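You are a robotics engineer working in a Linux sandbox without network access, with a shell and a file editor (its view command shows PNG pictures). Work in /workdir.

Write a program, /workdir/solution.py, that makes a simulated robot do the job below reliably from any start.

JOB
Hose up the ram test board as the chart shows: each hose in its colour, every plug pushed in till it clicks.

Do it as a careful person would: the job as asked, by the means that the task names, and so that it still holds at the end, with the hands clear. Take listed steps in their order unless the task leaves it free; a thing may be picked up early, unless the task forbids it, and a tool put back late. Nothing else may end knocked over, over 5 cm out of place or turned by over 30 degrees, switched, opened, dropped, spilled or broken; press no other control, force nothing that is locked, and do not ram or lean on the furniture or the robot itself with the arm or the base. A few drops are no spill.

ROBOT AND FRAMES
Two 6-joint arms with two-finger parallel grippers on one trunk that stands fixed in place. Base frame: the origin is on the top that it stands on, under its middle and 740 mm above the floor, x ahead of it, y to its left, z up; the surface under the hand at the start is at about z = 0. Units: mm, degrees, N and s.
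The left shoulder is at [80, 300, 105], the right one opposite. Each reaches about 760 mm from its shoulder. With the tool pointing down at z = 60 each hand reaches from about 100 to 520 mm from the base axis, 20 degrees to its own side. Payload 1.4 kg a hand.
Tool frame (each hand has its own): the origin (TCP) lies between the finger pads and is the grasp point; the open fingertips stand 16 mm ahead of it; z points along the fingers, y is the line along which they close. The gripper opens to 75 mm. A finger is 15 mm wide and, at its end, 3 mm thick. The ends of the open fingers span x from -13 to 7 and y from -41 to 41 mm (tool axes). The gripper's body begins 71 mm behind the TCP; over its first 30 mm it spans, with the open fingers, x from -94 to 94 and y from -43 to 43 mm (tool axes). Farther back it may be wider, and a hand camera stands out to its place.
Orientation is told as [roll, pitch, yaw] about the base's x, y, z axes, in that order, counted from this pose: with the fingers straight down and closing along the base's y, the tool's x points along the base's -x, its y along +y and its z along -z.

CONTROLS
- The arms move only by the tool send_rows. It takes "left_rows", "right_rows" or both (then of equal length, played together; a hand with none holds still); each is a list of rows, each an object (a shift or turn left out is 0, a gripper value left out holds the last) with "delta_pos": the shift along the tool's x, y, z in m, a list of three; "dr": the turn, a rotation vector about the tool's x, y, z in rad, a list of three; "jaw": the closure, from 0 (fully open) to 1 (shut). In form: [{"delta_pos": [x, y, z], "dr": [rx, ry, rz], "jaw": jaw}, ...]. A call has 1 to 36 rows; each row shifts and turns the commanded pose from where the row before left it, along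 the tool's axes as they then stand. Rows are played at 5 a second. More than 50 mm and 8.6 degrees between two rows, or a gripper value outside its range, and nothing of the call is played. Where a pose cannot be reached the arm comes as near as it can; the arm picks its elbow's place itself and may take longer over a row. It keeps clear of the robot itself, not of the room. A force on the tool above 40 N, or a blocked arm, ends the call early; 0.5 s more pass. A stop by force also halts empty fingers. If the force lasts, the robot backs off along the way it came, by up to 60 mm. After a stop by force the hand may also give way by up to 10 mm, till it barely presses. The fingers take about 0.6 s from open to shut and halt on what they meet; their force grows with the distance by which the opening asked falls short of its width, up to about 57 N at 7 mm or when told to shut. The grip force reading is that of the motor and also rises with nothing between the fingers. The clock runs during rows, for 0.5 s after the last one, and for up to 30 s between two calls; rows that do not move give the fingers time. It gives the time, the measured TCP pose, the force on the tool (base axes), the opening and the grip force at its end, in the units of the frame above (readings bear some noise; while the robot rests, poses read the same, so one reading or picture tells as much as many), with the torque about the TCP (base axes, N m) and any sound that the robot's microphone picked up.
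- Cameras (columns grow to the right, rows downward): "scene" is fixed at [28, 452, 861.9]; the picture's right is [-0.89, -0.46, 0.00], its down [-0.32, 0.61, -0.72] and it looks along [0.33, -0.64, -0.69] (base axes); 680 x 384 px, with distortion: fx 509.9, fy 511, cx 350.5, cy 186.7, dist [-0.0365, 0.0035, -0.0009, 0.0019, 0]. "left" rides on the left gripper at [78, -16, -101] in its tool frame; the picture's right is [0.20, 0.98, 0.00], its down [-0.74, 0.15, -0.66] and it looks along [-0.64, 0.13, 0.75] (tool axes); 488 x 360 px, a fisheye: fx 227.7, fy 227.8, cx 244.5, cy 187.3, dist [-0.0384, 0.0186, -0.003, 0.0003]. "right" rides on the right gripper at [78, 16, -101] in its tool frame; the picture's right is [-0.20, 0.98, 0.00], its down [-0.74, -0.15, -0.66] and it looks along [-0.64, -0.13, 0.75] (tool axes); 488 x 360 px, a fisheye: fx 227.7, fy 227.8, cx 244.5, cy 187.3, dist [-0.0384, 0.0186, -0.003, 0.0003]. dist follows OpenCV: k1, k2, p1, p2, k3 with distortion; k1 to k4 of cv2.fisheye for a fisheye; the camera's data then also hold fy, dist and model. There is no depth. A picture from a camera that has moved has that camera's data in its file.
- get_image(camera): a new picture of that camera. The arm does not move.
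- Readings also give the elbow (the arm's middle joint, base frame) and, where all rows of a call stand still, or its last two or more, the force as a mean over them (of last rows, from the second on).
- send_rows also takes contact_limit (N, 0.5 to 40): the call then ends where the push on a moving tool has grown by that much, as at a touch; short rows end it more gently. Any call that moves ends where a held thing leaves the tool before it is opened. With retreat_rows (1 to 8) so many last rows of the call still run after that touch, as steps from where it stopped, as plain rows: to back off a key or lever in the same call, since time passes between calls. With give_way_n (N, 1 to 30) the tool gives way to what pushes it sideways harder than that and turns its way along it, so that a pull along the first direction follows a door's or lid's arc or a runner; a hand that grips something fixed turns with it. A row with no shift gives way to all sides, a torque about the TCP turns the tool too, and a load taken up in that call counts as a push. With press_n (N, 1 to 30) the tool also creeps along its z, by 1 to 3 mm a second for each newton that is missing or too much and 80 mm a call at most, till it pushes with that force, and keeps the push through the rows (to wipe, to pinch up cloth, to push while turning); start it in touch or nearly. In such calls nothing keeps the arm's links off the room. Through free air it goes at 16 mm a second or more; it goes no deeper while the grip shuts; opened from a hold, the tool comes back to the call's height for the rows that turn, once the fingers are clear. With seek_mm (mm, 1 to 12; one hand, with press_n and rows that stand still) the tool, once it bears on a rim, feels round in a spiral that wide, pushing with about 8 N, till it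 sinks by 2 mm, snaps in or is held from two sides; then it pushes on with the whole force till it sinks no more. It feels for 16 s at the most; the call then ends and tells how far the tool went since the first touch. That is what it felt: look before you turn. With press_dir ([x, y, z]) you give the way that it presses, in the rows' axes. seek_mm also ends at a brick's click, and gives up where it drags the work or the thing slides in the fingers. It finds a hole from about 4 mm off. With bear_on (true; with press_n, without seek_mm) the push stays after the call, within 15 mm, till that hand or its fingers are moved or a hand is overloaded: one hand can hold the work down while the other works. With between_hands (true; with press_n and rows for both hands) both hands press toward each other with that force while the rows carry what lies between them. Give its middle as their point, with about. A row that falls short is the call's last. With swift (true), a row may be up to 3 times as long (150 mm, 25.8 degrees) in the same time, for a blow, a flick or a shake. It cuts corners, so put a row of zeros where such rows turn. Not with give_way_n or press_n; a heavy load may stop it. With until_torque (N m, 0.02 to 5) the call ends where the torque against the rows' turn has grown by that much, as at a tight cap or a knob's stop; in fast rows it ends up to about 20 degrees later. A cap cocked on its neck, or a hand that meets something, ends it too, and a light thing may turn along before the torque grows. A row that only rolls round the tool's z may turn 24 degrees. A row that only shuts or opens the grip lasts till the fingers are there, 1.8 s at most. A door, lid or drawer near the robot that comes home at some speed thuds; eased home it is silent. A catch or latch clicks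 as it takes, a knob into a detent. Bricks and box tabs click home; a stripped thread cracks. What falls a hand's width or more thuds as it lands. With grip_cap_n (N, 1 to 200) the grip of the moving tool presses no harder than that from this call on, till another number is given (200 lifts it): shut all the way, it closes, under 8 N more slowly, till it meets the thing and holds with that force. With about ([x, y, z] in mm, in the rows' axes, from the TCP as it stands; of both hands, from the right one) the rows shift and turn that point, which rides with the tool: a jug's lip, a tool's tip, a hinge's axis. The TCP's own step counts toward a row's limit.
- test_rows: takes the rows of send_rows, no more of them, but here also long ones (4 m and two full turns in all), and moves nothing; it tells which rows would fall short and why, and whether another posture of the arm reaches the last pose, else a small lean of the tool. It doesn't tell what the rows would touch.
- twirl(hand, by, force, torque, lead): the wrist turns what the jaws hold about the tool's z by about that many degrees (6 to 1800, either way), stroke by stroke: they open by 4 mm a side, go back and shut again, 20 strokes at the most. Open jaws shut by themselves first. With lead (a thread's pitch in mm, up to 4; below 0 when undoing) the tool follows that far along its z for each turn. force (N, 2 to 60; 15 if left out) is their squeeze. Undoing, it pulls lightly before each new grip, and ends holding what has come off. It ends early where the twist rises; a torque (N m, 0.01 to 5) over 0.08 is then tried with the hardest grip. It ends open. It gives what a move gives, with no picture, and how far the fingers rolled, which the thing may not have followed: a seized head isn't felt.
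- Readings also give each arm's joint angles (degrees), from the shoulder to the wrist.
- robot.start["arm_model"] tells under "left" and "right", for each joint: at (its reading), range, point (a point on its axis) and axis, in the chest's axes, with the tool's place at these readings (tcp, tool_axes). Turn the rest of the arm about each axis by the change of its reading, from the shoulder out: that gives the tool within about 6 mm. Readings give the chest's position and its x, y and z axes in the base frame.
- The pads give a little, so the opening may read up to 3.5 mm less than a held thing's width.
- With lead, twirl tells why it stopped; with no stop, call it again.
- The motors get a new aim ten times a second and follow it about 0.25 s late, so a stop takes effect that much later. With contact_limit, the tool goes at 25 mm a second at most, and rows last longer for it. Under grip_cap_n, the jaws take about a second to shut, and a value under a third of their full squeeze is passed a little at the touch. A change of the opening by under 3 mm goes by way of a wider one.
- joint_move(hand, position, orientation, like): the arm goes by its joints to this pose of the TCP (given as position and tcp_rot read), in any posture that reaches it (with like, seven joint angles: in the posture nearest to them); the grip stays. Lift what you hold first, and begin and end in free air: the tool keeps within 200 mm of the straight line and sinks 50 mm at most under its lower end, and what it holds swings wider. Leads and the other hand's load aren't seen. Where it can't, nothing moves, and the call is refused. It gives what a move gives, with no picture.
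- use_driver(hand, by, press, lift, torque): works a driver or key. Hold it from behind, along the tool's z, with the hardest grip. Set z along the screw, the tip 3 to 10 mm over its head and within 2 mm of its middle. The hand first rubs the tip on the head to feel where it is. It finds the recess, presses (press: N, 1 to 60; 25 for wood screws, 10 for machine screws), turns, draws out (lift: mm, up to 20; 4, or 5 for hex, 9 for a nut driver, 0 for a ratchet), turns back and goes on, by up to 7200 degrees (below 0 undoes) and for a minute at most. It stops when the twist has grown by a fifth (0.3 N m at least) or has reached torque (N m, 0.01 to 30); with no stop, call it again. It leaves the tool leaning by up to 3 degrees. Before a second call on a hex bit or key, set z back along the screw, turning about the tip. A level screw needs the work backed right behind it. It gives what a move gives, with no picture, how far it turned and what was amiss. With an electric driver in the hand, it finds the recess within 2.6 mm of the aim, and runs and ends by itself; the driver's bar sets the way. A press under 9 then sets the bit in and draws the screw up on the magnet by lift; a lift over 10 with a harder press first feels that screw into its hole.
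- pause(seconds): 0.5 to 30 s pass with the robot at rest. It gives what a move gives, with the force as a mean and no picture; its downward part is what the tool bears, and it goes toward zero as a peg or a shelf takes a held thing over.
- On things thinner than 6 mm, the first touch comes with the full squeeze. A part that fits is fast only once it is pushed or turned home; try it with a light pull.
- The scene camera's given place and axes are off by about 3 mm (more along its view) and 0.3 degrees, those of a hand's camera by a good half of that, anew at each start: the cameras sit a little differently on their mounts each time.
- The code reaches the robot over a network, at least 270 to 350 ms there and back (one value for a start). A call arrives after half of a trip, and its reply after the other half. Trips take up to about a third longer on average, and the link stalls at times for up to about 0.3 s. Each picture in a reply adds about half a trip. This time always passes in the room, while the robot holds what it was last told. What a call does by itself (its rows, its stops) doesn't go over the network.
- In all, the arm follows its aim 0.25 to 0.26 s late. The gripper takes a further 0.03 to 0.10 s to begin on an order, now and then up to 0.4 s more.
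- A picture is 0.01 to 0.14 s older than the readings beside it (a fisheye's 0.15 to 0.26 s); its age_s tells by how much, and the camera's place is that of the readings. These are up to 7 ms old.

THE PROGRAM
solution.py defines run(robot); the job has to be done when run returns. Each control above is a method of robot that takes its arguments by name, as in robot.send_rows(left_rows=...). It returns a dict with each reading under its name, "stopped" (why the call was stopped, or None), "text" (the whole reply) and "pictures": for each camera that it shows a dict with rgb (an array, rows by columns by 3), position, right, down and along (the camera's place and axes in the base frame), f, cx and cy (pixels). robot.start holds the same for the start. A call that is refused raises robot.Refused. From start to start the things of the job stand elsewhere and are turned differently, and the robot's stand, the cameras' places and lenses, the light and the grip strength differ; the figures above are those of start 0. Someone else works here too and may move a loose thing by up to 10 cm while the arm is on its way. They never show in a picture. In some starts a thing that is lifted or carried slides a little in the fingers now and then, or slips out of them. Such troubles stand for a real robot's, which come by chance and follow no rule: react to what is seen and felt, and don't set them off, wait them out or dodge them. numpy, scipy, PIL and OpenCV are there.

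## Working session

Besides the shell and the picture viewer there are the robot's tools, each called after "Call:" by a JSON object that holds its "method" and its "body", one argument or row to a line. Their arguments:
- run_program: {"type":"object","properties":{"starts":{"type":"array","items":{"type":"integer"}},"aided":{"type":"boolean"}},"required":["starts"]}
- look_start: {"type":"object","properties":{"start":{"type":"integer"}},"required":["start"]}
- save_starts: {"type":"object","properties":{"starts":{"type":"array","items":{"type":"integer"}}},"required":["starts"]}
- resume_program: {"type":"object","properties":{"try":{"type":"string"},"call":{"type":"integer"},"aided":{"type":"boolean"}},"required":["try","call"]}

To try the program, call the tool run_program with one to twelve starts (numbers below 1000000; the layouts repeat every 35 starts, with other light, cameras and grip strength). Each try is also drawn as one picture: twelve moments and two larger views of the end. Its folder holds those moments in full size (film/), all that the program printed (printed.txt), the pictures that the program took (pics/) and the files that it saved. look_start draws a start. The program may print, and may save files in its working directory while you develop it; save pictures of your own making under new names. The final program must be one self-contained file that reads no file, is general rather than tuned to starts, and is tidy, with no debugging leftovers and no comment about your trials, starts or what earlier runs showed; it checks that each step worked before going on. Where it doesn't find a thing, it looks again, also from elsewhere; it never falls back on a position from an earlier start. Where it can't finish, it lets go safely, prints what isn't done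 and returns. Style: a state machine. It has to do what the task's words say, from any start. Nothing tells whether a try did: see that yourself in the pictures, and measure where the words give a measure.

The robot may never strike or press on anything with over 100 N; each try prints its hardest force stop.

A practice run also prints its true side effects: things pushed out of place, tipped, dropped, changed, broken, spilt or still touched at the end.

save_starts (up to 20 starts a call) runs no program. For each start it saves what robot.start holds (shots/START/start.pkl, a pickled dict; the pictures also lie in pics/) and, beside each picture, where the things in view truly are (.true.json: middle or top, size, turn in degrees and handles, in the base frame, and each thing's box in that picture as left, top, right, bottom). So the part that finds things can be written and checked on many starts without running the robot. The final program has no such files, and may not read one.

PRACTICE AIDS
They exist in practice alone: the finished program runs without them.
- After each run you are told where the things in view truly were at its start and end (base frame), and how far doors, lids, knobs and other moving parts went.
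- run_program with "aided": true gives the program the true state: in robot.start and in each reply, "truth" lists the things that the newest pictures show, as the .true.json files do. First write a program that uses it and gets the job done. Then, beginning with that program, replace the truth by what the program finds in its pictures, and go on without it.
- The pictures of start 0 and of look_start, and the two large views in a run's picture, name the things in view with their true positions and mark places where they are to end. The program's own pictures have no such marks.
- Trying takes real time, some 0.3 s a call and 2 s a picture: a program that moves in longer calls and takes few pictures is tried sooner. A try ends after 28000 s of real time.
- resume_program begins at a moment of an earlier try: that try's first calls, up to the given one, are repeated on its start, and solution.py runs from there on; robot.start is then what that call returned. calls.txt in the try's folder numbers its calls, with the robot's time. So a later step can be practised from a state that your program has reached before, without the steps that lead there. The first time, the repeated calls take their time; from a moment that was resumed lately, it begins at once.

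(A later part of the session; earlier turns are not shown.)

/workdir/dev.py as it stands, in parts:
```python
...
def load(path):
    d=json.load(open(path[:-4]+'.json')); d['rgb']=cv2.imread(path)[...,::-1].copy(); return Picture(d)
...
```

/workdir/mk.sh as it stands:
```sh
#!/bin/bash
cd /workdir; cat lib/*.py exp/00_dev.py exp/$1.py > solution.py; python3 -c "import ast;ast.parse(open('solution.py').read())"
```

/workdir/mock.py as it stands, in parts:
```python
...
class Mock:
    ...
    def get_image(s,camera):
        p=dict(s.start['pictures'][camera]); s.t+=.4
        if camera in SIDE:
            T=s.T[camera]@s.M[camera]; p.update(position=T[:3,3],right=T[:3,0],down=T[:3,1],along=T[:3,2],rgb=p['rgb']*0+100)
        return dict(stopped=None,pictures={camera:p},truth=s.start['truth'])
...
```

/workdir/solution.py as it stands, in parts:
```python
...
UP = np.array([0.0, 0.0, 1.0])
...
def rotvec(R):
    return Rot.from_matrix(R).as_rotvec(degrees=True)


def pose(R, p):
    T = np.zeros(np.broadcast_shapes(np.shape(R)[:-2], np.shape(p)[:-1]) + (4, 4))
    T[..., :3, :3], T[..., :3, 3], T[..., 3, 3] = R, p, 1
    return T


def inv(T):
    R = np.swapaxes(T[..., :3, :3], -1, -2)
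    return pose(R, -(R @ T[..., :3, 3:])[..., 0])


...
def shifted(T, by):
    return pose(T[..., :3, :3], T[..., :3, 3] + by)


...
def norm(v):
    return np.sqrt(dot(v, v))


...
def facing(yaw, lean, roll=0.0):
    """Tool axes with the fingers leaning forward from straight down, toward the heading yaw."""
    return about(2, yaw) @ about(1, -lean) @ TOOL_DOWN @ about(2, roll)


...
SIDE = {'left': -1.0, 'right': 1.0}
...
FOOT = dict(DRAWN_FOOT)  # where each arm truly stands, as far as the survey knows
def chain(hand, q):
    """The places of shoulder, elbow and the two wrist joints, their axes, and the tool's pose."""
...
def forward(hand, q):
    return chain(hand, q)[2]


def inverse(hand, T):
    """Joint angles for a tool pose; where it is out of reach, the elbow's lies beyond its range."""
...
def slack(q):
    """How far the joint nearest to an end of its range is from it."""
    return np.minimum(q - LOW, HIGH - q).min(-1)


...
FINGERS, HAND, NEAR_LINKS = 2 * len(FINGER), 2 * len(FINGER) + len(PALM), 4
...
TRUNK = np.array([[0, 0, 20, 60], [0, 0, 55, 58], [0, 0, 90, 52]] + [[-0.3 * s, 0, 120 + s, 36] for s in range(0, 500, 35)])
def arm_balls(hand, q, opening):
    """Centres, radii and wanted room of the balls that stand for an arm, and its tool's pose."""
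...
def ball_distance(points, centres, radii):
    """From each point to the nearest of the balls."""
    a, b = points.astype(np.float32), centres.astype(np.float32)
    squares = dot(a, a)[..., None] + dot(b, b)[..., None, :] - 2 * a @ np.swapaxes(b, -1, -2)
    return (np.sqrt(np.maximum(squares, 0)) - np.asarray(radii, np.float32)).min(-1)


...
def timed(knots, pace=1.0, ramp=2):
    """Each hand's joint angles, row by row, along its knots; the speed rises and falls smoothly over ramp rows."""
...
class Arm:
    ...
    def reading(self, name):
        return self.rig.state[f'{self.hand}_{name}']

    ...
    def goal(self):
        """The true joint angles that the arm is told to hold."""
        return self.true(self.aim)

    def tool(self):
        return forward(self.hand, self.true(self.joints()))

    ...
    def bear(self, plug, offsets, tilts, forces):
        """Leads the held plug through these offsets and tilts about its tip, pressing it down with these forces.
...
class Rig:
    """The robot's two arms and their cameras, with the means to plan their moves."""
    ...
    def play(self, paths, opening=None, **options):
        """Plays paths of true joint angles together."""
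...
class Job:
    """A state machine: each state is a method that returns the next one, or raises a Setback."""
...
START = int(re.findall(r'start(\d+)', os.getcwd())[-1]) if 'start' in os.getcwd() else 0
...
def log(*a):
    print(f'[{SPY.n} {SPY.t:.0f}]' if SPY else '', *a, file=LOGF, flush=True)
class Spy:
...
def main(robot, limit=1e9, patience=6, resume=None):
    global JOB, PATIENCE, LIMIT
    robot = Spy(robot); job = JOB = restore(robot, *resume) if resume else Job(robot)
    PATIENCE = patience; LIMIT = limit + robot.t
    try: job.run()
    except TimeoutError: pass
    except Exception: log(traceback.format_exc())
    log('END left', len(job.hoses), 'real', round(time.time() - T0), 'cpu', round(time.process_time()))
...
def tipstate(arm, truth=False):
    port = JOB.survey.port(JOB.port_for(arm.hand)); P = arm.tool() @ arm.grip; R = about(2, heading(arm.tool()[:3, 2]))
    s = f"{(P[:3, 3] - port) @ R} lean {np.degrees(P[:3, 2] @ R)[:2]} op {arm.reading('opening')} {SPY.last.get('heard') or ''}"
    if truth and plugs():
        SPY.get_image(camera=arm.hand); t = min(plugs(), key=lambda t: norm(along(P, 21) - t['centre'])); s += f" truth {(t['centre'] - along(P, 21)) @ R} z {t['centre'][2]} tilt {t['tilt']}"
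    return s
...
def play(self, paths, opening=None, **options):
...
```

```bash
cd /workdir && cp -r lib /tmp/lib_016 && cat > exp/e9.py <<'E'

def rows_of(hand, qs):
    P = forward(hand, qs)
    return [{'delta_pos': (D[:3, 3] / 1000).tolist(), 'dr': np.radians(rotvec(D[:3, :3])).tolist()} for D in inv(P[:-1]) @ P[1:]]
def mapping(robot):
    robot = Spy(robot); rig = Rig(robot); rig.survey.x[7:] = 0; rig.survey.x[3:7] = 0; R = np.random.default_rng(START); out = []
    hub = np.array([0., -10, 100, 45, 90, 0]); opening = [14, 45][START % 2]
    rig.play({h: timed({h: np.array([a.goal(), [-20, -10, 90, 50, 90, 0], hub])})[h] for h, a in rig.arms.items() if h == 'left'}, opening=opening)
    rig.play({h: timed({h: np.array([a.goal(), [-50, -10, 90, 50, 90, -30], hub])})[h] for h, a in rig.arms.items() if h == 'right'}, opening=opening)
    def pool(hand, low, high, n=200000):
        T = pose(facing(R.uniform(-170, 170, n), R.uniform(-15, 85, n), R.uniform(-1, 1, n) ** 3 * 80), R.uniform(low, high, (n, 3)))
        q = inverse(hand, T); return q[(slack(q) > 4) & (norm(chain(hand, q)[0][:, 3, :2] - FOOT[hand][:2]) > 40) & (q[:, 1] > -75)]
    body = {h: pool(h, [0, -420, 20], [330, 420, 400]) for h in SIDE}; mid = {h: pool(h, [150, -200, 40], [460, 200, 380]) for h in SIDE}
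    for h in SIDE:
        c = arm_balls(h, body[h], 14)[0]; seg = np.linspace([50, -330, 40], [50, 330, 40], 12)
        near = np.minimum(ball_distance(c[:, :HAND + 4], seg, 60.).min(1), ball_distance(c[:, :HAND + 4], TRUNK[:, :3], TRUNK[:, 3]).min(1)) < 45
        body[h] = body[h][near & (c[:, :HAND, 2].min(1) > -10)]
    t = np.r_[0, np.linspace(0.15, 0.5, 6), np.linspace(0.52, 1, 30)][:, None]
    while robot.t < 380:
        if len(out) % 2:
            h = list(SIDE)[R.integers(2)]; goals = {h: body[h][R.integers(len(body[h]))]}
        else:
            Q = {h: mid[h][R.integers(len(mid[h]), size=60)] for h in SIDE}; (a, ra, _, _), (b, rb, _, _) = (arm_balls(h, Q[h], 14) for h in SIDE)
            d = (ball_distance(a, b, rb) - ra).min(1); i = np.abs(d + 10).argmin(); goals = {h: Q[h][i] for h in SIDE}
        paths = {h: rig.arms[h].aim + t * (q - rig.arms[h].aim) for h, q in goals.items()}
        try: r = robot.robot.test_rows(**{h + '_rows': rows_of(h, p) for h, p in paths.items()})
        except robot.Refused as e: r = dict(text='REFUSED ' + str(e))
        out.append((paths, r['text'], opening))
        if len(out) % 25 == 0: pickle.dump(out, open('map.pkl', 'wb')); robot.get_image(camera='scene') if 0 else robot.pause(seconds=0.5)
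        if time.time() - T0 > 1000: break
    log('mapped', len(out), round(time.time() - T0))
def pulling(robot):
    clicks = Job.clicks
    def c(self, arm, plug, radius, rows):
        if not clicks(self, arm, plug, radius, rows): return False
        aim = shifted(arm.tool() @ arm.grip, 0 * UP)
        for force in (4, 8, 12, 16, 20, 24, 28):
            arm.bear(aim, np.outer(np.ones(10), 2 * UP), np.zeros((10, 3)), -np.interp(np.arange(10), [-1, 4], [force - 4, force]))
            log('   PULL', force, arm.reading('force'), tipstate(arm))
            if 'pop' in self.rig.sounds: break
        log('   after', tipstate(arm, True))
        if 'pop' in self.rig.sounds:
            log('   again', clicks(self, arm, plug, radius, rows))
        raise TimeoutError
    Job.clicks = c; main(robot, 370, 3)
def run(robot): (mapping if START in (0, 1, 3, 4, 6, 7) else pulling)(robot)
E
./mk.sh e9 && python3 - <<'E'
import os,pickle,numpy as np
os.makedirs('/tmp/x_start3',exist_ok=True); os.chdir('/tmp/x_start3')
G={}; exec(open('/workdir/solution.py').read(),G)
class R:
    class Refused(Exception): pass
    start=pickle.load(open('/workdir/shots/3/start.pkl','rb')); t=0
    def send_rows(s,**k): return dict(s.start,stopped=None)
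    def pause(s,**k): s.t+=200; return dict(s.start,t=s.t)
    def test_rows(s,**k):
        for v in k.values(): assert len(v)==36
        return dict(text='')
import time; t=time.time(); G['run'](R()); print(time.time()-t, open('log.txt').read()[-200:])
E
```

```text
7.787890672683716 [4 400] mapped 50 8
```

Call:
{"method": "run_program", "body": {
  "starts": [0,1,3,4,6,7,35,41,44,45,47,56],
  "aided": true
}}

```text
start 0: the program ran to its end; ended at 381 s after 938 calls; force stops 0; side effects: none; picture: runs/017_start0/film.png
truly, at the start (base frame, mm): black air hose middle [341.0, -47.0, 5.0]; black hose plug middle [176.0, -68.0, 7.0], turned -84.0 degrees; black hose plug middle [506.0, -32.0, 7.0], turned -84.0 degrees; blue air hose middle [393.0, 16.0, 5.0]; blue hose plug middle [230.0, -14.0, 8.0], turned -80.0 degrees; blue hose plug middle [556.0, 46.0, 8.0], turned -80.0 degrees; orange air hose middle [331.0, -490.0, 5.0]; orange hose plug middle [168.0, -461.0, 8.0], turned -100.0 degrees; orange hose plug middle [494.0, -520.0, 8.0], turned -100.0 degrees; blue air hose middle [337.0, -574.0, 5.0]; blue hose plug middle [172.0, -585.0, 8.0], turned -87.0 degrees; blue hose plug middle [503.0, -563.0, 8.0], turned -86.0 degrees; orange air hose middle [271.0, -620.0, 5.0]; orange hose plug middle [109.0, -584.0, 8.0], turned -103.0 degrees; orange hose plug middle [433.0, -655.0, 8.0], turned -102.0 degrees; new gas diffuser middle [405.0, 355.0, 14.0], turned 90.0 degrees
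truly, at the end (base frame, mm): black air hose middle [341.0, -47.0, 5.0]; black hose plug middle [176.0, -68.0, 7.0], turned -84.0 degrees; black hose plug middle [506.0, -32.0, 7.0], turned -84.0 degrees; blue air hose middle [393.0, 16.0, 5.0]; blue hose plug middle [230.0, -14.0, 8.0], turned -80.0 degrees; blue hose plug middle [556.0, 46.0, 8.0], turned -80.0 degrees; orange air hose middle [331.0, -490.0, 5.0]; orange hose plug middle [168.0, -461.0, 8.0], turned -100.0 degrees; orange hose plug middle [494.0, -520.0, 8.0], turned -100.0 degrees; blue air hose middle [337.0, -574.0, 5.0]; blue hose plug middle [172.0, -585.0, 8.0], turned -87.0 degrees; blue hose plug middle [503.0, -563.0, 8.0], turned -86.0 degrees; orange air hose middle [271.0, -620.0, 5.0]; orange hose plug middle [109.0, -584.0, 8.0], turned -103.0 degrees; orange hose plug middle [433.0, -655.0, 8.0], turned -102.0 degrees; new gas diffuser middle [405.0, 355.0, 14.0], turned 90.0 degrees

start 1: the program ran to its end; ended at 387 s after 834 calls; force stops 0; side effects: none; picture: runs/017_start1/film.png
truly, at the start (base frame, mm): black air hose middle [267.0, 30.0, 5.0]; black hose plug middle [108.0, -14.0, 7.0], turned -76.0 degrees; black hose plug middle [429.0, 68.0, 7.0], turned -76.0 degrees; blue air hose middle [302.0, 101.0, 5.0]; blue hose plug middle [137.0, 90.0, 8.0], turned -86.0 degrees; blue hose plug middle [468.0, 112.0, 8.0], turned -86.0 degrees; orange air hose middle [244.0, -343.0, 17.0]; orange hose plug middle [109.0, -436.0, 7.0], turned -63.0 degrees; orange hose plug middle [353.0, -224.0, 33.0], turned -33.0 degrees; blue air hose middle [436.0, -387.0, 7.0]; blue hose plug middle [283.0, -330.0, 28.0], turned 75.0 degrees;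 blue hose plug middle [583.0, -461.0, 8.0], turned 60.0 degrees; orange air hose middle [301.0, -424.0, 6.0]; orange hose plug middle [153.0, -498.0, 7.0], turned -66.0 degrees; orange hose plug middle [450.0, -350.0, 8.0], turned -66.0 degrees; new gas diffuser middle [355.0, 455.0, 14.0], turned 90.0 degrees
truly, at the end (base frame, mm): black air hose middle [267.0, 30.0, 5.0]; black hose plug middle [108.0, -14.0, 7.0], turned -76.0 degrees; black hose plug middle [429.0, 68.0, 7.0], turned -76.0 degrees; blue air hose middle [302.0, 101.0, 5.0]; blue hose plug middle [468.0, 112.0, 8.0], turned -86.0 degrees; orange air hose middle [244.0, -343.0, 17.0]; orange hose plug middle [109.0, -436.0, 7.0], turned -63.0 degrees; orange hose plug middle [353.0, -224.0, 33.0], turned -33.0 degrees; blue air hose middle [436.0, -387.0, 7.0]; blue hose plug middle [283.0, -330.0, 28.0], turned 75.0 degrees; blue hose plug middle [583.0, -461.0, 8.0], turned 60.0 degrees; orange air hose middle [301.0, -424.0, 6.0]; orange hose plug middle [153.0, -498.0, 7.0], turned -66.0 degrees; orange hose plug middle [450.0, -350.0, 8.0], turned -66.0 degrees; hose chart middle [579.0, -165.0, 133.0], turned -90.0 degrees; new gas diffuser middle [355.0, 455.0, 14.0], turned 90.0 degrees

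start 3: the program ran to its end; ended at 381 s after 964 calls; force stops 0; side effects: none; picture: runs/017_start3/film.png
truly, at the start (base frame, mm): black air hose middle [456.0, 281.0, 5.0]; black hose plug middle [292.0, 260.0, 7.0], turned -84.0 degrees; black hose plug middle [621.0, 296.0, 7.0], turned -84.0 degrees; blue air hose middle [310.0, 309.0, 5.0]; blue hose plug middle [158.0, 244.0, 8.0], turned -67.0 degrees; blue hose plug middle [463.0, 373.0, 8.0], turned -67.0 degrees; orange air hose middle [374.0, -207.0, 6.0]; orange hose plug middle [209.0, -192.0, 7.0], turned -95.0 degrees; orange hose plug middle [537.0, -234.0, 8.0], turned -103.0 degrees; blue air hose middle [250.0, -229.0, 4.0]; blue hose plug middle [94.0, -173.0, 8.0], turned -111.0 degrees; blue hose plug middle [409.0, -276.0, 8.0], turned -103.0 degrees; orange air hose middle [489.0, -218.0, 5.0]; orange hose plug middle [324.0, -235.0, 8.0], turned 95.0 degrees; orange hose plug middle [654.0, -201.0, 8.0], turned 97.0 degrees; hose chart middle [629.0, 35.0, 133.0], turned -90.0 degrees
truly, at the end (base frame, mm): black air hose middle [456.0, 281.0, 5.0]; black hose plug middle [292.0, 260.0, 7.0], turned -84.0 degrees; black hose plug middle [621.0, 296.0, 7.0], turned -84.0 degrees; blue air hose middle [310.0, 309.0, 5.0]; blue hose plug middle [158.0, 244.0, 8.0], turned -67.0 degrees; blue hose plug middle [463.0, 373.0, 8.0], turned -67.0 degrees; orange air hose middle [374.0, -207.0, 6.0]; orange hose plug middle [209.0, -192.0, 7.0], turned -95.0 degrees; orange hose plug middle [537.0, -234.0, 8.0], turned -103.0 degrees; blue air hose middle [250.0, -229.0, 4.0]; blue hose plug middle [94.0, -173.0, 8.0], turned -111.0 degrees; blue hose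 plug middle [409.0, -276.0, 8.0], turned -103.0 degrees; orange air hose middle [489.0, -218.0, 5.0]; orange hose plug middle [324.0, -235.0, 8.0], turned 95.0 degrees; orange hose plug middle [654.0, -201.0, 8.0], turned 97.0 degrees; hose chart middle [629.0, 35.0, 133.0], turned -90.0 degrees

start 4: the program ran to its end; ended at 387 s after 912 calls; force stops 0; side effects: none; picture: runs/017_start4/film.png
truly, at the start (base frame, mm): black air hose middle [449.0, 209.0, 5.0]; black hose plug middle [288.0, 168.0, 7.0], turned -77.0 degrees; black hose plug middle [611.0, 245.0, 7.0], turned -77.0 degrees; blue air hose middle [343.0, 202.0, 5.0]; blue hose plug middle [182.0, 162.0, 8.0], turned -76.0 degrees; blue hose plug middle [503.0, 243.0, 8.0], turned -76.0 degrees; orange air hose middle [505.0, -310.0, 5.0]; orange hose plug middle [342.0, -281.0, 8.0], turned -100.0 degrees; orange hose plug middle [668.0, -340.0, 8.0], turned -100.0 degrees; blue air hose middle [502.0, -390.0, 5.0]; blue hose plug middle [338.0, -363.0, 8.0], turned -99.0 degrees; blue hose plug middle [665.0, -416.0, 8.0], turned -99.0 degrees; orange air hose middle [337.0, -449.0, 5.0]; orange hose plug middle [180.0, -396.0, 8.0], turned -109.0 degrees; orange hose plug middle [494.0, -502.0, 8.0], turned -109.0 degrees; new gas diffuser middle [405.0, 555.0, 14.0], turned 90.0 degrees
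truly, at the end (base frame, mm): black air hose middle [449.0, 209.0, 5.0]; black hose plug middle [288.0, 168.0, 7.0], turned -77.0 degrees; black hose plug middle [611.0, 245.0, 7.0], turned -77.0 degrees; blue air hose middle [343.0, 202.0, 5.0]; blue hose plug middle [182.0, 162.0, 8.0], turned -76.0 degrees; blue hose plug middle [503.0, 243.0, 8.0], turned -76.0 degrees; orange air hose middle [505.0, -310.0, 5.0]; orange hose plug middle [342.0, -281.0, 8.0], turned -100.0 degrees; orange hose plug middle [668.0, -340.0, 8.0], turned -100.0 degrees; blue air hose middle [502.0, -390.0, 5.0]; blue hose plug middle [338.0, -363.0, 8.0], turned -99.0 degrees; blue hose plug middle [665.0, -416.0, 8.0], turned -99.0 degrees; orange air hose middle [337.0, -449.0, 5.0]; orange hose plug middle [180.0, -396.0, 8.0], turned -109.0 degrees; orange hose plug middle [494.0, -502.0, 8.0], turned -109.0 degrees; new gas diffuser middle [405.0, 555.0, 14.0], turned 90.0 degrees

start 6: the program ran to its end; ended at 383 s after 1042 calls; force stops 0; side effects: none; picture: runs/017_start6/film.png
truly, at the start (base frame, mm): black air hose middle [303.0, -14.0, 5.0]; black hose plug middle [144.0, -59.0, 7.0], turned -76.0 degrees; black hose plug middle [464.0, 25.0, 7.0], turned -76.0 degrees; blue air hose middle [489.0, 100.0, 5.0]; blue hose plug middle [332.0, 154.0, 8.0], turned -109.0 degrees; blue hose plug middle [646.0, 47.0, 8.0], turned -109.0 degrees; orange air hose middle [388.0, -429.0, 5.0]; orange hose plug middle [224.0, -404.0, 8.0], turned -99.0 degrees; orange hose plug middle [551.0, -455.0, 8.0], turned -99.0 degrees; blue air hose middle [280.0, -501.0, 5.0]; blue hose plug middle [116.0, -483.0, 8.0], turned -96.0 degrees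; blue hose plug middle [445.0, -519.0, 8.0], turned -96.0 degrees; orange air hose middle [401.0, -597.0, 5.0]; orange hose plug middle [238.0, -569.0, 8.0], turned -100.0 degrees; orange hose plug middle [564.0, -626.0, 8.0], turned -100.0 degrees; new gas diffuser middle [405.0, 405.0, 14.0], turned 90.0 degrees
truly, at the end (base frame, mm): black air hose middle [303.0, -14.0, 5.0]; black hose plug middle [144.0, -59.0, 7.0], turned -76.0 degrees; black hose plug middle [464.0, 25.0, 7.0], turned -76.0 degrees; blue air hose middle [489.0, 100.0, 5.0]; blue hose plug middle [332.0, 154.0, 8.0], turned -109.0 degrees; blue hose plug middle [646.0, 47.0, 8.0], turned -109.0 degrees; orange air hose middle [388.0, -429.0, 5.0]; orange hose plug middle [224.0, -404.0, 8.0], turned -99.0 degrees; orange hose plug middle [551.0, -455.0, 8.0], turned -99.0 degrees; blue air hose middle [280.0, -501.0, 5.0]; blue hose plug middle [445.0, -519.0, 8.0], turned -96.0 degrees; orange air hose middle [401.0, -597.0, 5.0]; orange hose plug middle [238.0, -569.0, 8.0], turned -100.0 degrees; orange hose plug middle [564.0, -626.0, 8.0], turned -100.0 degrees; new gas diffuser middle [405.0, 405.0, 14.0], turned 90.0 degrees; new contact tip middle [315.0, 405.0, 26.0], turned 90.0 degrees

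start 7: the program ran to its end; ended at 383 s after 1068 calls; force stops 0; side effects: none; picture: runs/017_start7/film.png
truly, at the start (base frame, mm): black air hose middle [304.0, 123.0, 6.0]; black hose plug middle [138.0, 114.0, 7.0], turned -90.0 degrees; black hose plug middle [469.0, 136.0, 7.0], turned -83.0 degrees; blue air hose middle [240.0, 112.0, 4.0]; blue hose plug middle [84.0, 58.0, 8.0], turned -71.0 degrees; blue hose plug middle [397.0, 167.0, 8.0], turned -71.0 degrees; orange air hose middle [113.0, -298.0, 5.0]; orange hose plug middle [-48.0, -262.0, 8.0], turned -103.0 degrees; orange hose plug middle [275.0, -335.0, 8.0], turned -103.0 degrees; blue air hose middle [268.0, -391.0, 4.0]; blue hose plug middle [105.0, -420.0, 8.0], turned -80.0 degrees; blue hose plug middle [431.0, -361.0, 8.0], turned -80.0 degrees; orange air hose middle [141.0, -398.0, 5.0]; orange hose plug middle [-24.0, -410.0, 8.0], turned -86.0 degrees; orange hose plug middle [307.0, -395.0, 9.0], turned -92.0 degrees; hose chart middle [481.0, -115.0, 133.0], turned -90.0 degrees
truly, at the end (base frame, mm): black air hose middle [304.0, 123.0, 6.0]; black hose plug middle [138.0, 114.0, 7.0], turned -90.0 degrees; black hose plug middle [469.0, 136.0, 7.0], turned -83.0 degrees; blue air hose middle [240.0, 112.0, 4.0]; blue hose plug middle [84.0, 58.0, 8.0], turned -71.0 degrees; blue hose plug middle [397.0, 167.0, 8.0], turned -71.0 degrees; orange air hose middle [113.0, -298.0, 5.0]; orange hose plug middle [-48.0, -262.0, 8.0], turned -103.0 degrees; orange hose plug middle [275.0, -335.0, 8.0], turned -103.0 degrees; blue air hose middle [268.0, -391.0, 4.0]; blue hose plug middle [105.0, -420.0, 8.0], turned -80.0 degrees; blue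 hose plug middle [431.0, -361.0, 8.0], turned -80.0 degrees; orange air hose middle [141.0, -398.0, 5.0]; orange hose plug middle [-24.0, -410.0, 8.0], turned -86.0 degrees; orange hose plug middle [307.0, -395.0, 9.0], turned -92.0 degrees; hose chart middle [481.0, -115.0, 133.0], turned -90.0 degrees

start 35: the program ran to its end; ended at 322 s after 90 calls; force stops 0; side effects: hose black a is still touched; hose black b is still touched; picture: runs/017_start35/film.png
truly, at the start (base frame, mm): black air hose middle [341.0, -47.0, 5.0]; black hose plug middle [176.0, -68.0, 7.0], turned -84.0 degrees; black hose plug middle [506.0, -32.0, 7.0], turned -84.0 degrees; blue air hose middle [393.0, 16.0, 5.0]; blue hose plug middle [230.0, -14.0, 8.0], turned -80.0 degrees; blue hose plug middle [556.0, 46.0, 8.0], turned -80.0 degrees; orange air hose middle [331.0, -490.0, 5.0]; orange hose plug middle [168.0, -461.0, 8.0], turned -100.0 degrees; orange hose plug middle [494.0, -520.0, 8.0], turned -100.0 degrees; blue air hose middle [337.0, -574.0, 5.0]; blue hose plug middle [172.0, -585.0, 8.0], turned -87.0 degrees; blue hose plug middle [503.0, -563.0, 8.0], turned -86.0 degrees; orange air hose middle [271.0, -620.0, 5.0]; orange hose plug middle [109.0, -584.0, 8.0], turned -103.0 degrees; orange hose plug middle [433.0, -655.0, 8.0], turned -102.0 degrees; new gas diffuser middle [405.0, 355.0, 14.0], turned 90.0 degrees
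truly, at the end (base frame, mm): black air hose middle [332.0, -172.0, 177.0]; black hose plug middle [302.0, -109.0, 137.0], turned -87.0 degrees; black hose plug middle [330.0, -215.0, 55.0], turned 122.0 degrees; blue air hose middle [393.0, 16.0, 5.0]; blue hose plug middle [230.0, -14.0, 8.0], turned -80.0 degrees; blue hose plug middle [556.0, 46.0, 8.0], turned -80.0 degrees; orange air hose middle [331.0, -490.0, 5.0]; orange hose plug middle [168.0, -461.0, 8.0], turned -100.0 degrees; orange hose plug middle [494.0, -520.0, 8.0], turned -100.0 degrees; blue air hose middle [337.0, -574.0, 5.0]; blue hose plug middle [503.0, -563.0, 8.0], turned -86.0 degrees; orange air hose middle [271.0, -620.0, 5.0]; orange hose plug middle [433.0, -655.0, 8.0], turned -102.0 degrees; hose chart middle [629.0, -265.0, 133.0], turned -90.0 degrees

start 41: the program ran to its end; ended at 366 s after 103 calls; force stops 0; side effects: hose black a is still touched; hose black b is still touched; picture: runs/017_start41/film.png
truly, at the start (base frame, mm): black air hose middle [303.0, -14.0, 5.0]; black hose plug middle [144.0, -59.0, 7.0], turned -76.0 degrees; black hose plug middle [464.0, 25.0, 7.0], turned -76.0 degrees; blue air hose middle [489.0, 100.0, 5.0]; blue hose plug middle [332.0, 154.0, 8.0], turned -109.0 degrees; blue hose plug middle [646.0, 47.0, 8.0], turned -109.0 degrees; orange air hose middle [388.0, -429.0, 5.0]; orange hose plug middle [224.0, -404.0, 8.0], turned -99.0 degrees; orange hose plug middle [551.0, -455.0, 8.0], turned -99.0 degrees; blue air hose middle [280.0, -501.0, 5.0]; blue hose plug middle [116.0, -483.0, 8.0], turned -96.0 degrees; blue hose plug middle [445.0, -519.0, 8.0], turned -96.0 degrees; orange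 air hose middle [401.0, -597.0, 5.0]; orange hose plug middle [238.0, -569.0, 8.0], turned -100.0 degrees; orange hose plug middle [564.0, -626.0, 8.0], turned -100.0 degrees; new gas diffuser middle [405.0, 405.0, 14.0], turned 90.0 degrees
truly, at the end (base frame, mm): black air hose middle [346.0, -119.0, 175.0]; black hose plug middle [330.0, -50.0, 134.0], turned -95.0 degrees; black hose plug middle [330.0, -165.0, 57.0], turned 141.0 degrees; blue air hose middle [489.0, 100.0, 5.0]; blue hose plug middle [332.0, 154.0, 8.0], turned -109.0 degrees; blue hose plug middle [646.0, 47.0, 8.0], turned -109.0 degrees; orange air hose middle [388.0, -429.0, 5.0]; orange hose plug middle [224.0, -404.0, 8.0], turned -99.0 degrees; orange hose plug middle [551.0, -455.0, 8.0], turned -99.0 degrees; blue air hose middle [280.0, -501.0, 5.0]; blue hose plug middle [116.0, -483.0, 8.0], turned -96.0 degrees; blue hose plug middle [445.0, -519.0, 8.0], turned -96.0 degrees; orange air hose middle [401.0, -597.0, 5.0]; orange hose plug middle [564.0, -626.0, 8.0], turned -100.0 degrees; hose chart middle [629.0, -215.0, 133.0], turned -90.0 degrees

start 44: the program ran to its end; ended at 373 s after 108 calls; force stops 0; side effects: hose black a is still touched; hose black b is still touched; hose black is still touched; picture: runs/017_start44/film.png
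truly, at the start (base frame, mm): black air hose middle [455.0, 300.0, 5.0]; black hose plug middle [290.0, 296.0, 7.0], turned -90.0 degrees; black hose plug middle [621.0, 297.0, 7.0], turned -90.0 degrees; blue air hose middle [322.0, 367.0, 5.0]; blue hose plug middle [158.0, 347.0, 8.0], turned -83.0 degrees; blue hose plug middle [487.0, 388.0, 8.0], turned -83.0 degrees; orange air hose middle [252.0, -149.0, 6.0]; orange hose plug middle [91.0, -110.0, 7.0], turned -107.0 degrees; orange hose plug middle [415.0, -181.0, 7.0], turned -99.0 degrees; blue air hose middle [362.0, -211.0, 6.0]; blue hose plug middle [204.0, -160.0, 7.0], turned -107.0 degrees; blue hose plug middle [519.0, -265.0, 7.0], turned -107.0 degrees; orange air hose middle [431.0, -255.0, 7.0]; orange hose plug middle [269.0, -289.0, 7.0], turned -74.0 degrees; orange hose plug middle [596.0, -242.0, 7.0], turned -92.0 degrees; new contact tip middle [315.0, 655.0, 26.0], turned 90.0 degrees
truly, at the end (base frame, mm): black air hose middle [342.0, 113.0, 183.0]; black hose plug middle [317.0, 170.0, 144.0], turned -88.0 degrees; black hose plug middle [323.0, 70.0, 65.0], turned 152.0 degrees; blue air hose middle [322.0, 367.0, 5.0]; blue hose plug middle [158.0, 347.0, 8.0], turned -83.0 degrees; blue hose plug middle [487.0, 388.0, 8.0], turned -83.0 degrees; orange air hose middle [252.0, -149.0, 6.0]; orange hose plug middle [91.0, -110.0, 7.0], turned -107.0 degrees; blue air hose middle [362.0, -211.0, 6.0]; blue hose plug middle [204.0, -160.0, 7.0], turned -107.0 degrees; blue hose plug middle [519.0, -265.0, 7.0], turned -107.0 degrees; orange air hose middle [431.0, -255.0, 7.0]; orange hose plug middle [269.0, -289.0, 7.0], turned -74.0 degrees; orange hose plug middle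 [596.0, -242.0, 7.0], turned -92.0 degrees; hose chart middle [621.0, 27.0, 133.0], turned -93.0 degrees
plug_first: a move was cut short

start 45: the program ran to its end; ended at 370 s after 105 calls; force stops 0; side effects: hose black a is still touched; hose black b is still touched; hose black is still touched; picture: runs/017_start45/film.png
truly, at the start (base frame, mm): black air hose middle [504.0, 289.0, 5.0]; black hose plug middle [347.0, 235.0, 7.0], turned -72.0 degrees; black hose plug middle [662.0, 338.0, 7.0], turned -72.0 degrees; blue air hose middle [297.0, 360.0, 5.0]; blue hose plug middle [142.0, 302.0, 8.0], turned -69.0 degrees; blue hose plug middle [452.0, 419.0, 8.0], turned -69.0 degrees; orange air hose middle [343.0, -180.0, 5.0]; orange hose plug middle [184.0, -134.0, 8.0], turned -106.0 degrees; orange hose plug middle [502.0, -227.0, 8.0], turned -106.0 degrees; blue air hose middle [461.0, -192.0, 6.0]; blue hose plug middle [296.0, -184.0, 8.0], turned -90.0 degrees; blue hose plug middle [627.0, -205.0, 7.0], turned -93.0 degrees; orange air hose middle [390.0, -344.0, 5.0]; orange hose plug middle [228.0, -312.0, 8.0], turned -101.0 degrees; orange hose plug middle [552.0, -377.0, 8.0], turned -101.0 degrees; hose chart middle [629.0, 35.0, 133.0], turned -90.0 degrees
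truly, at the end (base frame, mm): black air hose middle [346.0, 124.0, 190.0]; black hose plug middle [324.0, 176.0, 131.0], turned -85.0 degrees; black hose plug middle [328.0, 79.0, 84.0], turned 135.0 degrees; blue air hose middle [297.0, 360.0, 5.0]; blue hose plug middle [142.0, 302.0, 8.0], turned -69.0 degrees; blue hose plug middle [452.0, 419.0, 8.0], turned -69.0 degrees; orange air hose middle [343.0, -180.0, 5.0]; orange hose plug middle [184.0, -134.0, 8.0], turned -106.0 degrees; orange hose plug middle [502.0, -227.0, 8.0], turned -106.0 degrees; blue air hose middle [461.0, -192.0, 6.0]; blue hose plug middle [296.0, -184.0, 8.0], turned -90.0 degrees; blue hose plug middle [627.0, -205.0, 7.0], turned -93.0 degrees; orange air hose middle [390.0, -344.0, 5.0]; orange hose plug middle [228.0, -312.0, 8.0], turned -101.0 degrees; orange hose plug middle [552.0, -377.0, 8.0], turned -101.0 degrees; hose chart middle [629.0, 35.0, 133.0], turned -90.0 degrees
plug_first: a move was cut short

start 47: the program ran to its end; ended at 372 s after 101 calls; force stops 0; side effects: hose black a is still touched; hose black b is still touched; picture: runs/017_start47/film.png
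truly, at the start (base frame, mm): black air hose middle [327.0, 249.0, 5.0]; black hose plug middle [176.0, 181.0, 7.0], turned -65.0 degrees; black hose plug middle [484.0, 303.0, 7.0], turned -73.0 degrees; blue air hose middle [392.0, 346.0, 5.0]; blue hose plug middle [229.0, 317.0, 8.0], turned -80.0 degrees; blue hose plug middle [556.0, 375.0, 8.0], turned -80.0 degrees; orange air hose middle [322.0, -178.0, 7.0]; orange hose plug middle [163.0, -130.0, 7.0], turned 74.0 degrees; orange hose plug middle [479.0, -230.0, 7.0], turned 70.0 degrees; blue air hose middle [306.0, -200.0, 4.0]; blue hose plug middle [141.0, -207.0, 8.0], turned -89.0 degrees; blue hose plug middle [471.0, -187.0, 8.0], turned -86.0 degrees; orange air hose middle [403.0, -313.0, 5.0]; orange hose plug middle [238.0, -328.0, 8.0], turned -85.0 degrees; orange hose plug middle [568.0, -299.0, 8.0], turned -85.0 degrees; hose chart middle [610.0, 28.0, 133.0], turned -91.0 degrees
truly, at the end (base frame, mm): black air hose middle [355.0, 148.0, 219.0]; black hose plug middle [343.0, 201.0, 133.0], turned -65.0 degrees; black hose plug middle [328.0, 84.0, 141.0], turned 137.0 degrees; blue air hose middle [392.0, 346.0, 5.0]; blue hose plug middle [229.0, 317.0, 8.0], turned -80.0 degrees; blue hose plug middle [556.0, 375.0, 8.0], turned -80.0 degrees; orange air hose middle [322.0, -178.0, 7.0]; orange hose plug middle [163.0, -130.0, 7.0], turned 74.0 degrees; orange hose plug middle [479.0, -230.0, 7.0], turned 70.0 degrees; blue air hose middle [306.0, -200.0, 4.0]; blue hose plug middle [141.0, -207.0, 8.0], turned -89.0 degrees; blue hose plug middle [471.0, -187.0, 8.0], turned -86.0 degrees; orange air hose middle [403.0, -313.0, 5.0]; orange hose plug middle [238.0, -328.0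, 8.0], turned -85.0 degrees; orange hose plug middle [568.0, -299.0, 8.0], turned -85.0 degrees; hose chart middle [610.0, 28.0, 133.0], turned -91.0 degrees
plug_first: a move was cut short

start 56: the program ran to its end; ended at 373 s after 105 calls; force stops 0; side effects: hose black a is still touched; hose black b is still touched; hose black is still touched; picture: runs/017_start56/film.png
truly, at the start (base frame, mm): black air hose middle [440.0, 201.0, 5.0]; black hose plug middle [288.0, 137.0, 7.0], turned -66.0 degrees; black hose plug middle [601.0, 236.0, 7.0], turned -84.0 degrees; blue air hose middle [288.0, 173.0, 7.0]; blue hose plug middle [123.0, 172.0, 7.0], turned -85.0 degrees; blue hose plug middle [454.0, 162.0, 8.0], turned -96.0 degrees; orange air hose middle [298.0, -337.0, 9.0]; orange hose plug middle [139.0, -385.0, 7.0], turned -160.0 degrees; orange hose plug middle [459.0, -297.0, 8.0], turned 10.0 degrees; blue air hose middle [383.0, -310.0, 4.0]; blue hose plug middle [220.0, -279.0, 8.0], turned -102.0 degrees; blue hose plug middle [547.0, -335.0, 8.0], turned -97.0 degrees; orange air hose middle [316.0, -343.0, 6.0]; orange hose plug middle [160.0, -288.0, 7.0], turned -108.0 degrees; orange hose plug middle [466.0, -414.0, 7.0], turned -118.0 degrees; new gas diffuser middle [405.0, 555.0, 14.0], turned 90.0 degrees
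truly, at the end (base frame, mm): black air hose middle [336.0, 25.0, 174.0]; black hose plug middle [303.0, 79.0, 130.0], turned -90.0 degrees; black hose plug middle [329.0, -16.0, 57.0], turned 155.0 degrees; blue air hose middle [364.0, 241.0, 6.0]; blue hose plug middle [201.0, 215.0, 7.0], turned -85.0 degrees; blue hose plug middle [518.0, 298.0, 7.0], turned -63.0 degrees; orange air hose middle [298.0, -337.0, 9.0]; orange hose plug middle [139.0, -385.0, 7.0], turned -160.0 degrees; orange hose plug middle [459.0, -297.0, 8.0], turned 10.0 degrees; blue air hose middle [383.0, -310.0, 4.0]; blue hose plug middle [220.0, -279.0, 8.0], turned -102.0 degrees; blue hose plug middle [547.0, -335.0, 8.0], turned -97.0 degrees; orange air hose middle [316.0, -343.0, 6.0]; orange hose plug middle [160.0, -288.0, 7.0], turned -108.0 degrees; orange hose plug middle [466.0, -414.0, 7.0], turned -118.0 degrees; hose chart middle [620.0, -72.0, 133.0], turned -90.0 degrees
plug_first: a move was cut short
```

```bash
cd /workdir; for s in 35 41 44 45 47 56; do echo "== $s"; sed -n '/PORT/,$p' runs/017_start$s/log.txt | cut -c1-220 | head -24; done; python3 - <<'E'
import pickle,collections,re
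C=collections.Counter()
for s in (0,1,3,4,6,7):
    for p,t,o in pickle.load(open(f'/workdir/runs/017_start{s}/map.pkl','rb')):
        C[len(p),re.sub(r'[\d.]+','N',t)[:170]]+=1
for k,v in C.most_common(16): print(v,k)
E
```

```text
== 35
[77 272]   PORT P right hd 65 slant 56 crowd 0.00 hover [-0.8  0.4  5.9] lean [ 0.6 -0.4] op 14.9  truth [-2.   1.1  1.1] z 71.0 tilt 1
[78 280]    felt 9 [ 0.1 -1.2 -2.8] lean [0.1 0. ] op 14.9 
[79 285]    push 14 [ 0.5 -1.8 -9. ] lean [ 0.4 -0.3] op 14.9 snap
[80 288]    PULL 4 [-0.8, 1.2, -0.1] [ 0.9 -1.3 -9. ] lean [ 0.4 -0.3] op 14.9 
[81 291]    PULL 8 [0.0, 0.5, -4.2] [ 1.4 -2.  -8.2] lean [ 0.2 -0.3] op 14.9 
[82 294]    PULL 12 [-2.8, 0.1, -5.0] [ 1.8 -2.3 -5.5] lean [-0.  -0.3] op 14.9 
[83 297]    call send_rows  {'heard': 'pop'}
[83 297]    PULL 16 [0.0, -1.2, 0.6] [ 34.5 -25.7  53.8] lean [-12.    8.3] op 14.9 pop
[84 297]    after [ 34.5 -25.7  53.8] lean [-12.    8.3] op 14.9 pop truth [-2.6  1.4  0.9] z 118.0 tilt 16
[88 308]   PORT P right hd 65 slant 56 crowd 0.00 hover [-1.2  0.2  6. ] lean [ 0.5 -0.2] op 14.9  truth [-1.6  1.2  1. ] z 71.0 tilt 1
[89 317]    felt 9 [ 0.4 -1.  -2.3] lean [0.1 0.3] op 14.9 
[90 322]    push 14 [ 0.2 -1.6 -9.3] lean [0.4 0.1] op 14.9 snap
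[90 322]    again True
[90 322] END left 5 real 470 cpu 32
== 41
[90 316]   PORT P right hd 70 slant 56 crowd 0.00 hover [ 0.2 -0.7  7.2] lean [ 0.3 -0.1] op 14.6  truth [0.5 0.7 1.8] z 73.0 tilt 2
[91 325]    felt 9 [-1.3  0.9 -4.7] lean [ 0.8 -0.4] op 14.6 
[92 330]    push 14 [-0.5  1.4 -8.6] lean [ 0.6 -0.7] op 14.6 snap
[93 332]    PULL 4 [-1.1, 1.5, -6.4] [-1.1 -0.5 -8. ] lean [ 0.5 -0.4] op 14.6 
[94 335]    PULL 8 [-1.8, 0.6, -10.6] [-0.7 -0.3 -7. ] lean [ 0.4 -0.4] op 14.6 
[95 338]    PULL 12 [-1.0, -0.4, -9.9] [-0.2 -0.7 -4.3] lean [-0.  -0.4] op 14.6 
[96 341]    call send_rows  {'heard': 'pop'}
[96 341]    PULL 16 [0.1, 0.7, -2.2] [ 34.4 -22.8  57.9] lean [-12.    8.5] op 14.6 pop
[97 341]    after [ 34.4 -22.8  57.9] lean [-12.    8.5] op 14.6 pop truth [-0.4  1.1  1.8] z 123.0 tilt 17
[101 352]   PORT P right hd 70 slant 56 crowd 0.00 hover [-0.2  1.1  6.4] lean [ 0.6 -0.5] op 14.6  truth [1.4 0.3 1.6] z 72.0 tilt 2
[102 361]    felt 9 [-1.2  1.2 -4.6] lean [ 1.  -0.7] op 15.0 
[103 366]    push 14 [-0.7  0.9 -8.4] lean [ 0.6 -0.6] op 15.0 snap
[103 366]    again True
[103 366] END left 5 real 523 cpu 45
== 44
[84 288]   PORT P right hd 70 slant 56 crowd 0.00 hover [0.3 0.4 7.6] lean [ 0.9 -0.2] op 14.6  truth [-2.  -0.1  0.4] z 72.0 tilt 2
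[85 297]    felt 9 [ 0.9  0.3 -2.2] lean [ 0.7 -0.2] op 14.5 
[86 302]    push 14 [ 1.5  1.7 -8.4] lean [ 0.8 -0.9] op 14.5 snap
[87 304]    PULL 4 [-0.3, 0.3, -5.9] [ 2.8  1.9 -7.1] lean [ 0.5 -1.1] op 14.5 
[88 307]    PULL 8 [0.4, -0.2, -9.5] [ 3.5  1.8 -5.7] lean [ 0.2 -1.1] op 14.5 
[89 311]    call send_rows stopped in row 10 (right hand): the arm was blocked; the commanded pose is now the measure {}
[89 311]    CUT hard 4@15 right [ 48.  15. 119.  -7.  72. -12.] tcp [327.  78.  60.] slack 56; crowd 0.00 path [[48.0, 12.0, 116.0, -16.0, 71.0, -12.0], [48.0, 11.0, 116.0, -17.0, 71.0, -12.0], [48.0, 11.0, 115.0, -19.0,
[89 311]   SETBACK plug_first a move was cut short line [1479, 1449, 1729, 798, 1682, 861] ['push_in', 'c', 'bear', 'play', 'play']
[89 311] STATE plug_first ('black', 'OUT', 'P') ['left', 'right'] 
[90 312]    sync left [0. 0. 0. 0. 0. 0.] 1.2
[91 313]    sync right [0.1 0.1 0.  0.  0.1 0. ] 1.1
[92 318]    call send_rows  {'heard': 'pop'}
[98 332]   PORT P right hd 65 slant 56 crowd 0.00 hover [ 0.5 -0.4  7.2] lean [ 0.6 -0. ] op 14.1  truth [-1.8 -0.4 -0.2] z 71.0 tilt 1
[99 341]    felt 9 [ 0.2  1.4 -2.6] lean [ 0.7 -0.3] op 13.7 
[100 346]    push 14 [ 0.5  0.8 -7.7] lean [ 1.  -0.9] op 13.6 snap
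[101 349]    PULL 4 [-2.0, -0.7, -6.1] [ 1.2  1.6 -7.1] lean [ 0.9 -1. ] op 13.6 
[102 349]    after [ 1.2  1.6 -7.1] lean [ 0.9 -1. ] op 13.6  truth [-2.2 -0.7 -0.9] z 56.0 tilt 0
[105 359]    call send_rows  {'heard': 'pop'}
[106 359]   PORT P right hd 65 slant 56 crowd 0.00 hover [-2.5 -0.2 20.5] lean [ 0.9 -0.3] op 13.7 pop truth [-2.1 -0.8 -0.5] z 84.0 tilt 1
[107 368]    felt 9 [-10.4   0.5   0.4] lean [ 3.2 -0.6] op 13.6 
[108 373] END left 5 real 642 cpu 35
== 45
[84 300]   PORT P right hd 60 slant 56 crowd 0.00 hover [-0.1 -0.5  6.7] lean [0.3 0. ] op 14.7  truth [-1.8 -1.   1.3] z 72.0 tilt 2
[85 309]    felt 9 [ 0.9  1.2 -3.4] lean [ 0.3 -0.1] op 14.7 
[86 314]    push 14 [ 1.4  1.5 -9. ] lean [ 0.4 -0.9] op 14.6 snap
[87 317]    PULL 4 [-0.5, 0.4, -6.6] [ 2.   1.2 -8.4] lean [ 0.2 -1.1] op 14.6 
[88 319]    PULL 8 [-0.1, -0.1, -10.0] [ 3.4  2.  -6.3] lean [-0.2 -1.3] op 14.6 
[89 323]    call send_rows stopped in row 10 (right hand): the arm was blocked; the commanded pose is now the measure {}
[89 323]    CUT hard 4@15 right [ 52.  14. 122. -11.  84.  -3.] tcp [327.  79.  59.] slack 53; crowd 0.00 path [[52.0, 11.0, 119.0, -20.0, 83.0, -3.0], [52.0, 10.0, 118.0, -22.0, 83.0, -3.0], [52.0, 9.0, 117.0, -23.0, 83
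[89 323]   SETBACK plug_first a move was cut short line [1479, 1449, 1729, 798, 1682, 861] ['push_in', 'c', 'bear', 'play', 'play']
[89 323] STATE plug_first ('black', 'OUT', 'P') ['left', 'right'] 
[90 324]    sync left [-0.1  0.   0.   0.  -0.1  0. ] 1.2
[91 325]    sync right [0.  0.  0.  0.1 0.  0. ] 1.0
[92 330]    call send_rows  {'heard': 'pop'}
[98 344]   PORT P right hd 60 slant 56 crowd 0.00 hover [-2.2  0.7  4.8] lean [ 1.1 -0.1] op 14.6  truth [-2.  -0.9  1.2] z 70.0 tilt 1
[99 352]    felt 9 [ 0.1  0.9 -3.1] lean [ 0.6 -0.1] op 14.4 
[100 357]    push 14 [ 1.   1.4 -8.4] lean [ 0.6 -0.9] op 14.4 snap
[101 360]    PULL 4 [0.4, 0.5, -6.8] [ 1.3  1.9 -8.1] lean [ 0.5 -1.1] op 14.4 
[102 360]    after [ 1.3  1.9 -8.1] lean [ 0.5 -1.1] op 14.4  truth [-2.2 -1.1  0.1] z 56.0 tilt 0
[105 370]    call send_rows  {'heard': 'pop'}
[105 370] END left 5 real 594 cpu 38
== 47
[93 342]   PORT P right hd 65 slant 56 crowd 0.00 hover [-1.4 -0.2  4.3] lean [1. 0.] op 14.8  truth [-0.4 -1.   0.7] z 69.0 tilt 1
[94 350]    felt 9 [-0.6  1.6 -3.1] lean [0.7 0.1] op 14.8 
[95 355]    push 14 [ 0.2  1.6 -8.3] lean [ 0.3 -0.1] op 14.8 snap
[96 358]    PULL 4 [-0.7, -1.9, -4.7] [ 0.9  0.7 -7.3] lean [ 0.2 -0. ] op 14.8 
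[97 361]    PULL 8 [-1.4, -0.9, -9.7] [ 1.8  0.  -5.5] lean [-0.   0.2] op 14.8 
[98 364]    call send_rows stopped in row 10 (right hand): the arm was blocked; the commanded pose is now the measure {}
[98 364]    CUT hard 3@15 right [ 53.  10. 125. -10.  81.  -6.] tcp [325.  78.  58.] slack 50; crowd 0.00 path [[54.0, 7.0, 122.0, -19.0, 80.0, -6.0], [54.0, 6.0, 121.0, -20.0, 80.0, -6.0], [54.0, 6.0, 121.0, -22.0, 80.0
[98 364]   SETBACK plug_first a move was cut short line [1479, 1449, 1729, 798, 1682, 861] ['push_in', 'c', 'bear', 'play', 'play']
[98 364] STATE plug_first ('black', 'OUT', 'P') ['left', 'right'] 
[99 365]    sync left [-0.1  0.   0.   0.   0.   0. ] 1.1
[100 366]    sync right [0. 0. 0. 0. 0. 0.] 1.0
[101 371]    call send_rows  {'heard': 'pop'}
[101 371] END left 5 real 566 cpu 49
== 56
[83 296]   PORT P right hd 65 slant 56 crowd 0.00 hover [-2.3  0.6  6.1] lean [ 0.9 -0.4] op 13.1  truth [ 3.6  0.  -0.1] z 70.0 tilt 8
[84 304]    felt 9 [-6.6  0.5 -4.6] lean [ 1.9 -0.6] op 13.1 
[86 309]    push 14 [-5.8 -0.3 -5. ] lean [ 0.3 -0. ] op 13.1  truth [ 2.9 -1.3  0. ] z 59.0 tilt 9
[87 318]    push 18 [-6.1 -0.8 -8.4] lean [0.5 0.5] op 13.0 snap
[88 321]    PULL 4 [1.0, 0.4, -6.5] [-5.3 -0.8 -7.1] lean [0.4 0.6] op 13.0 
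[89 324]    PULL 8 [2.1, 0.7, -11.2] [-4.8 -1.7 -6. ] lean [0.2 0.8] op 13.0 
[90 327]    call send_rows stopped in row 10 (right hand): the arm was blocked; the commanded pose is now the measure {}
[90 327]    CUT hard 4@0 right [ 39.  -5. 141.  -9.  70. -15.] tcp [324. -29.  60.] slack 34; crowd 0.00 path [[39.0, -8.0, 138.0, -17.0, 68.0, -15.0], [39.0, -8.0, 137.0, -19.0, 67.0, -15.0], [39.0, -8.0, 137.0, -20.0, 
[90 327]   SETBACK plug_first a move was cut short line [1479, 1449, 1729, 798, 1682, 861] ['push_in', 'c', 'bear', 'play', 'play']
[90 327] STATE plug_first ('black', 'OUT', 'P') ['left', 'right'] 
[91 328]    sync left [ 0.   0.   0.  -0.1  0.   0. ] 1.3
[92 330]    sync right [0. 0. 0. 0. 0. 0.] 1.1
[93 335]    call send_rows  {'heard': 'pop'}
[99 349]   PORT P right hd 65 slant 56 crowd 0.00 hover [-0.2 -0.3  7.2] lean [ 0.8 -0.2] op 13.0  truth [ 3.4 -0.6 -0.2] z 71.0 tilt 8
[100 358]    felt 9 [-6.   0.6 -4. ] lean [ 1.8 -0.7] op 13.0 
[101 363]    push 14 [-6.1 -0.3 -8.2] lean [ 1.  -0.3] op 13.0 snap
[102 366]    PULL 4 [0.6, -0.3, -5.9] [-5.3 -1.1 -7.3] lean [ 0.8 -0.2] op 13.0 
[103 366]    after [-5.3 -1.1 -7.3] lean [ 0.8 -0.2] op 13.0  truth [ 3.1 -0.1 -0.7] z 56.0 tilt 8
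[105 373] END left 5 real 596 cpu 38
1711 (1, 'every row is in reach')
1399 (2, 'every row is in reach')
217 (2, 'left hand would fall short: row N (row N: the arm would meet the other arm; short by N mm and N degrees; another posture of the arm reaches the last pose)')
199 (2, 'left hand would fall short: row N, N, N (row N: the arm would meet the other arm; short by N mm and N degrees; another posture of the arm reaches the last pose)\nright han')
123 (2, 'right hand would fall short: row N (row N: the arm would meet the other arm; short by N mm and N degrees; another posture of the arm reaches the last pose)')
106 (2, 'left hand would fall short: row N (row N: the arm would meet the other arm; short by N mm and N degrees; another posture of the arm reaches the last pose)\nright hand woul')
86 (2, 'left hand would fall short: row N, N (row N: the arm would meet the other arm; short by N mm and N degrees; another posture of the arm reaches the last pose)')
78 (2, 'left hand would fall short: row N, N (row N: the arm would meet the other arm; short by N mm and N degrees; another posture of the arm reaches the last pose)\nright hand w')
67 (2, 'right hand would fall short: row N, N (row N: the arm would meet the other arm; short by N mm and N degrees; another posture of the arm reaches the last pose)')
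51 (2, 'left hand would fall short: row N, N, N (row N: the arm would meet the other arm; short by N mm and N degrees; another posture of the arm reaches the last pose)')
44 (1, "left hand would fall short: row N (row N: the arm would meet the robot's body; short by N mm and N degrees; no clear posture reaches the last pose from here; it does with")
40 (1, "right hand would fall short: row N (row N: the arm would meet the robot's body; short by N mm and N degrees; no clear posture reaches the last pose from here; it does wit")
37 (2, 'right hand would fall short: row N, N, N (row N: the arm would meet the other arm; short by N mm and N degrees; another posture of the arm reaches the last pose)')
34 (1, "left hand would fall short: row N, N, N (row N: the arm would meet the robot's body; short by N mm and N degrees; no clear posture reaches the last pose from here; it doe")
33 (1, "left hand would fall short: row N, N (row N: the arm would meet the robot's body; short by N mm and N degrees; no clear posture reaches the last pose from here; it does w")
33 (2, 'left hand would fall short: row N, N, N, N (row N: the arm would meet the other arm; short by N mm and N degrees; another posture of the arm reaches the last pose)')
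```

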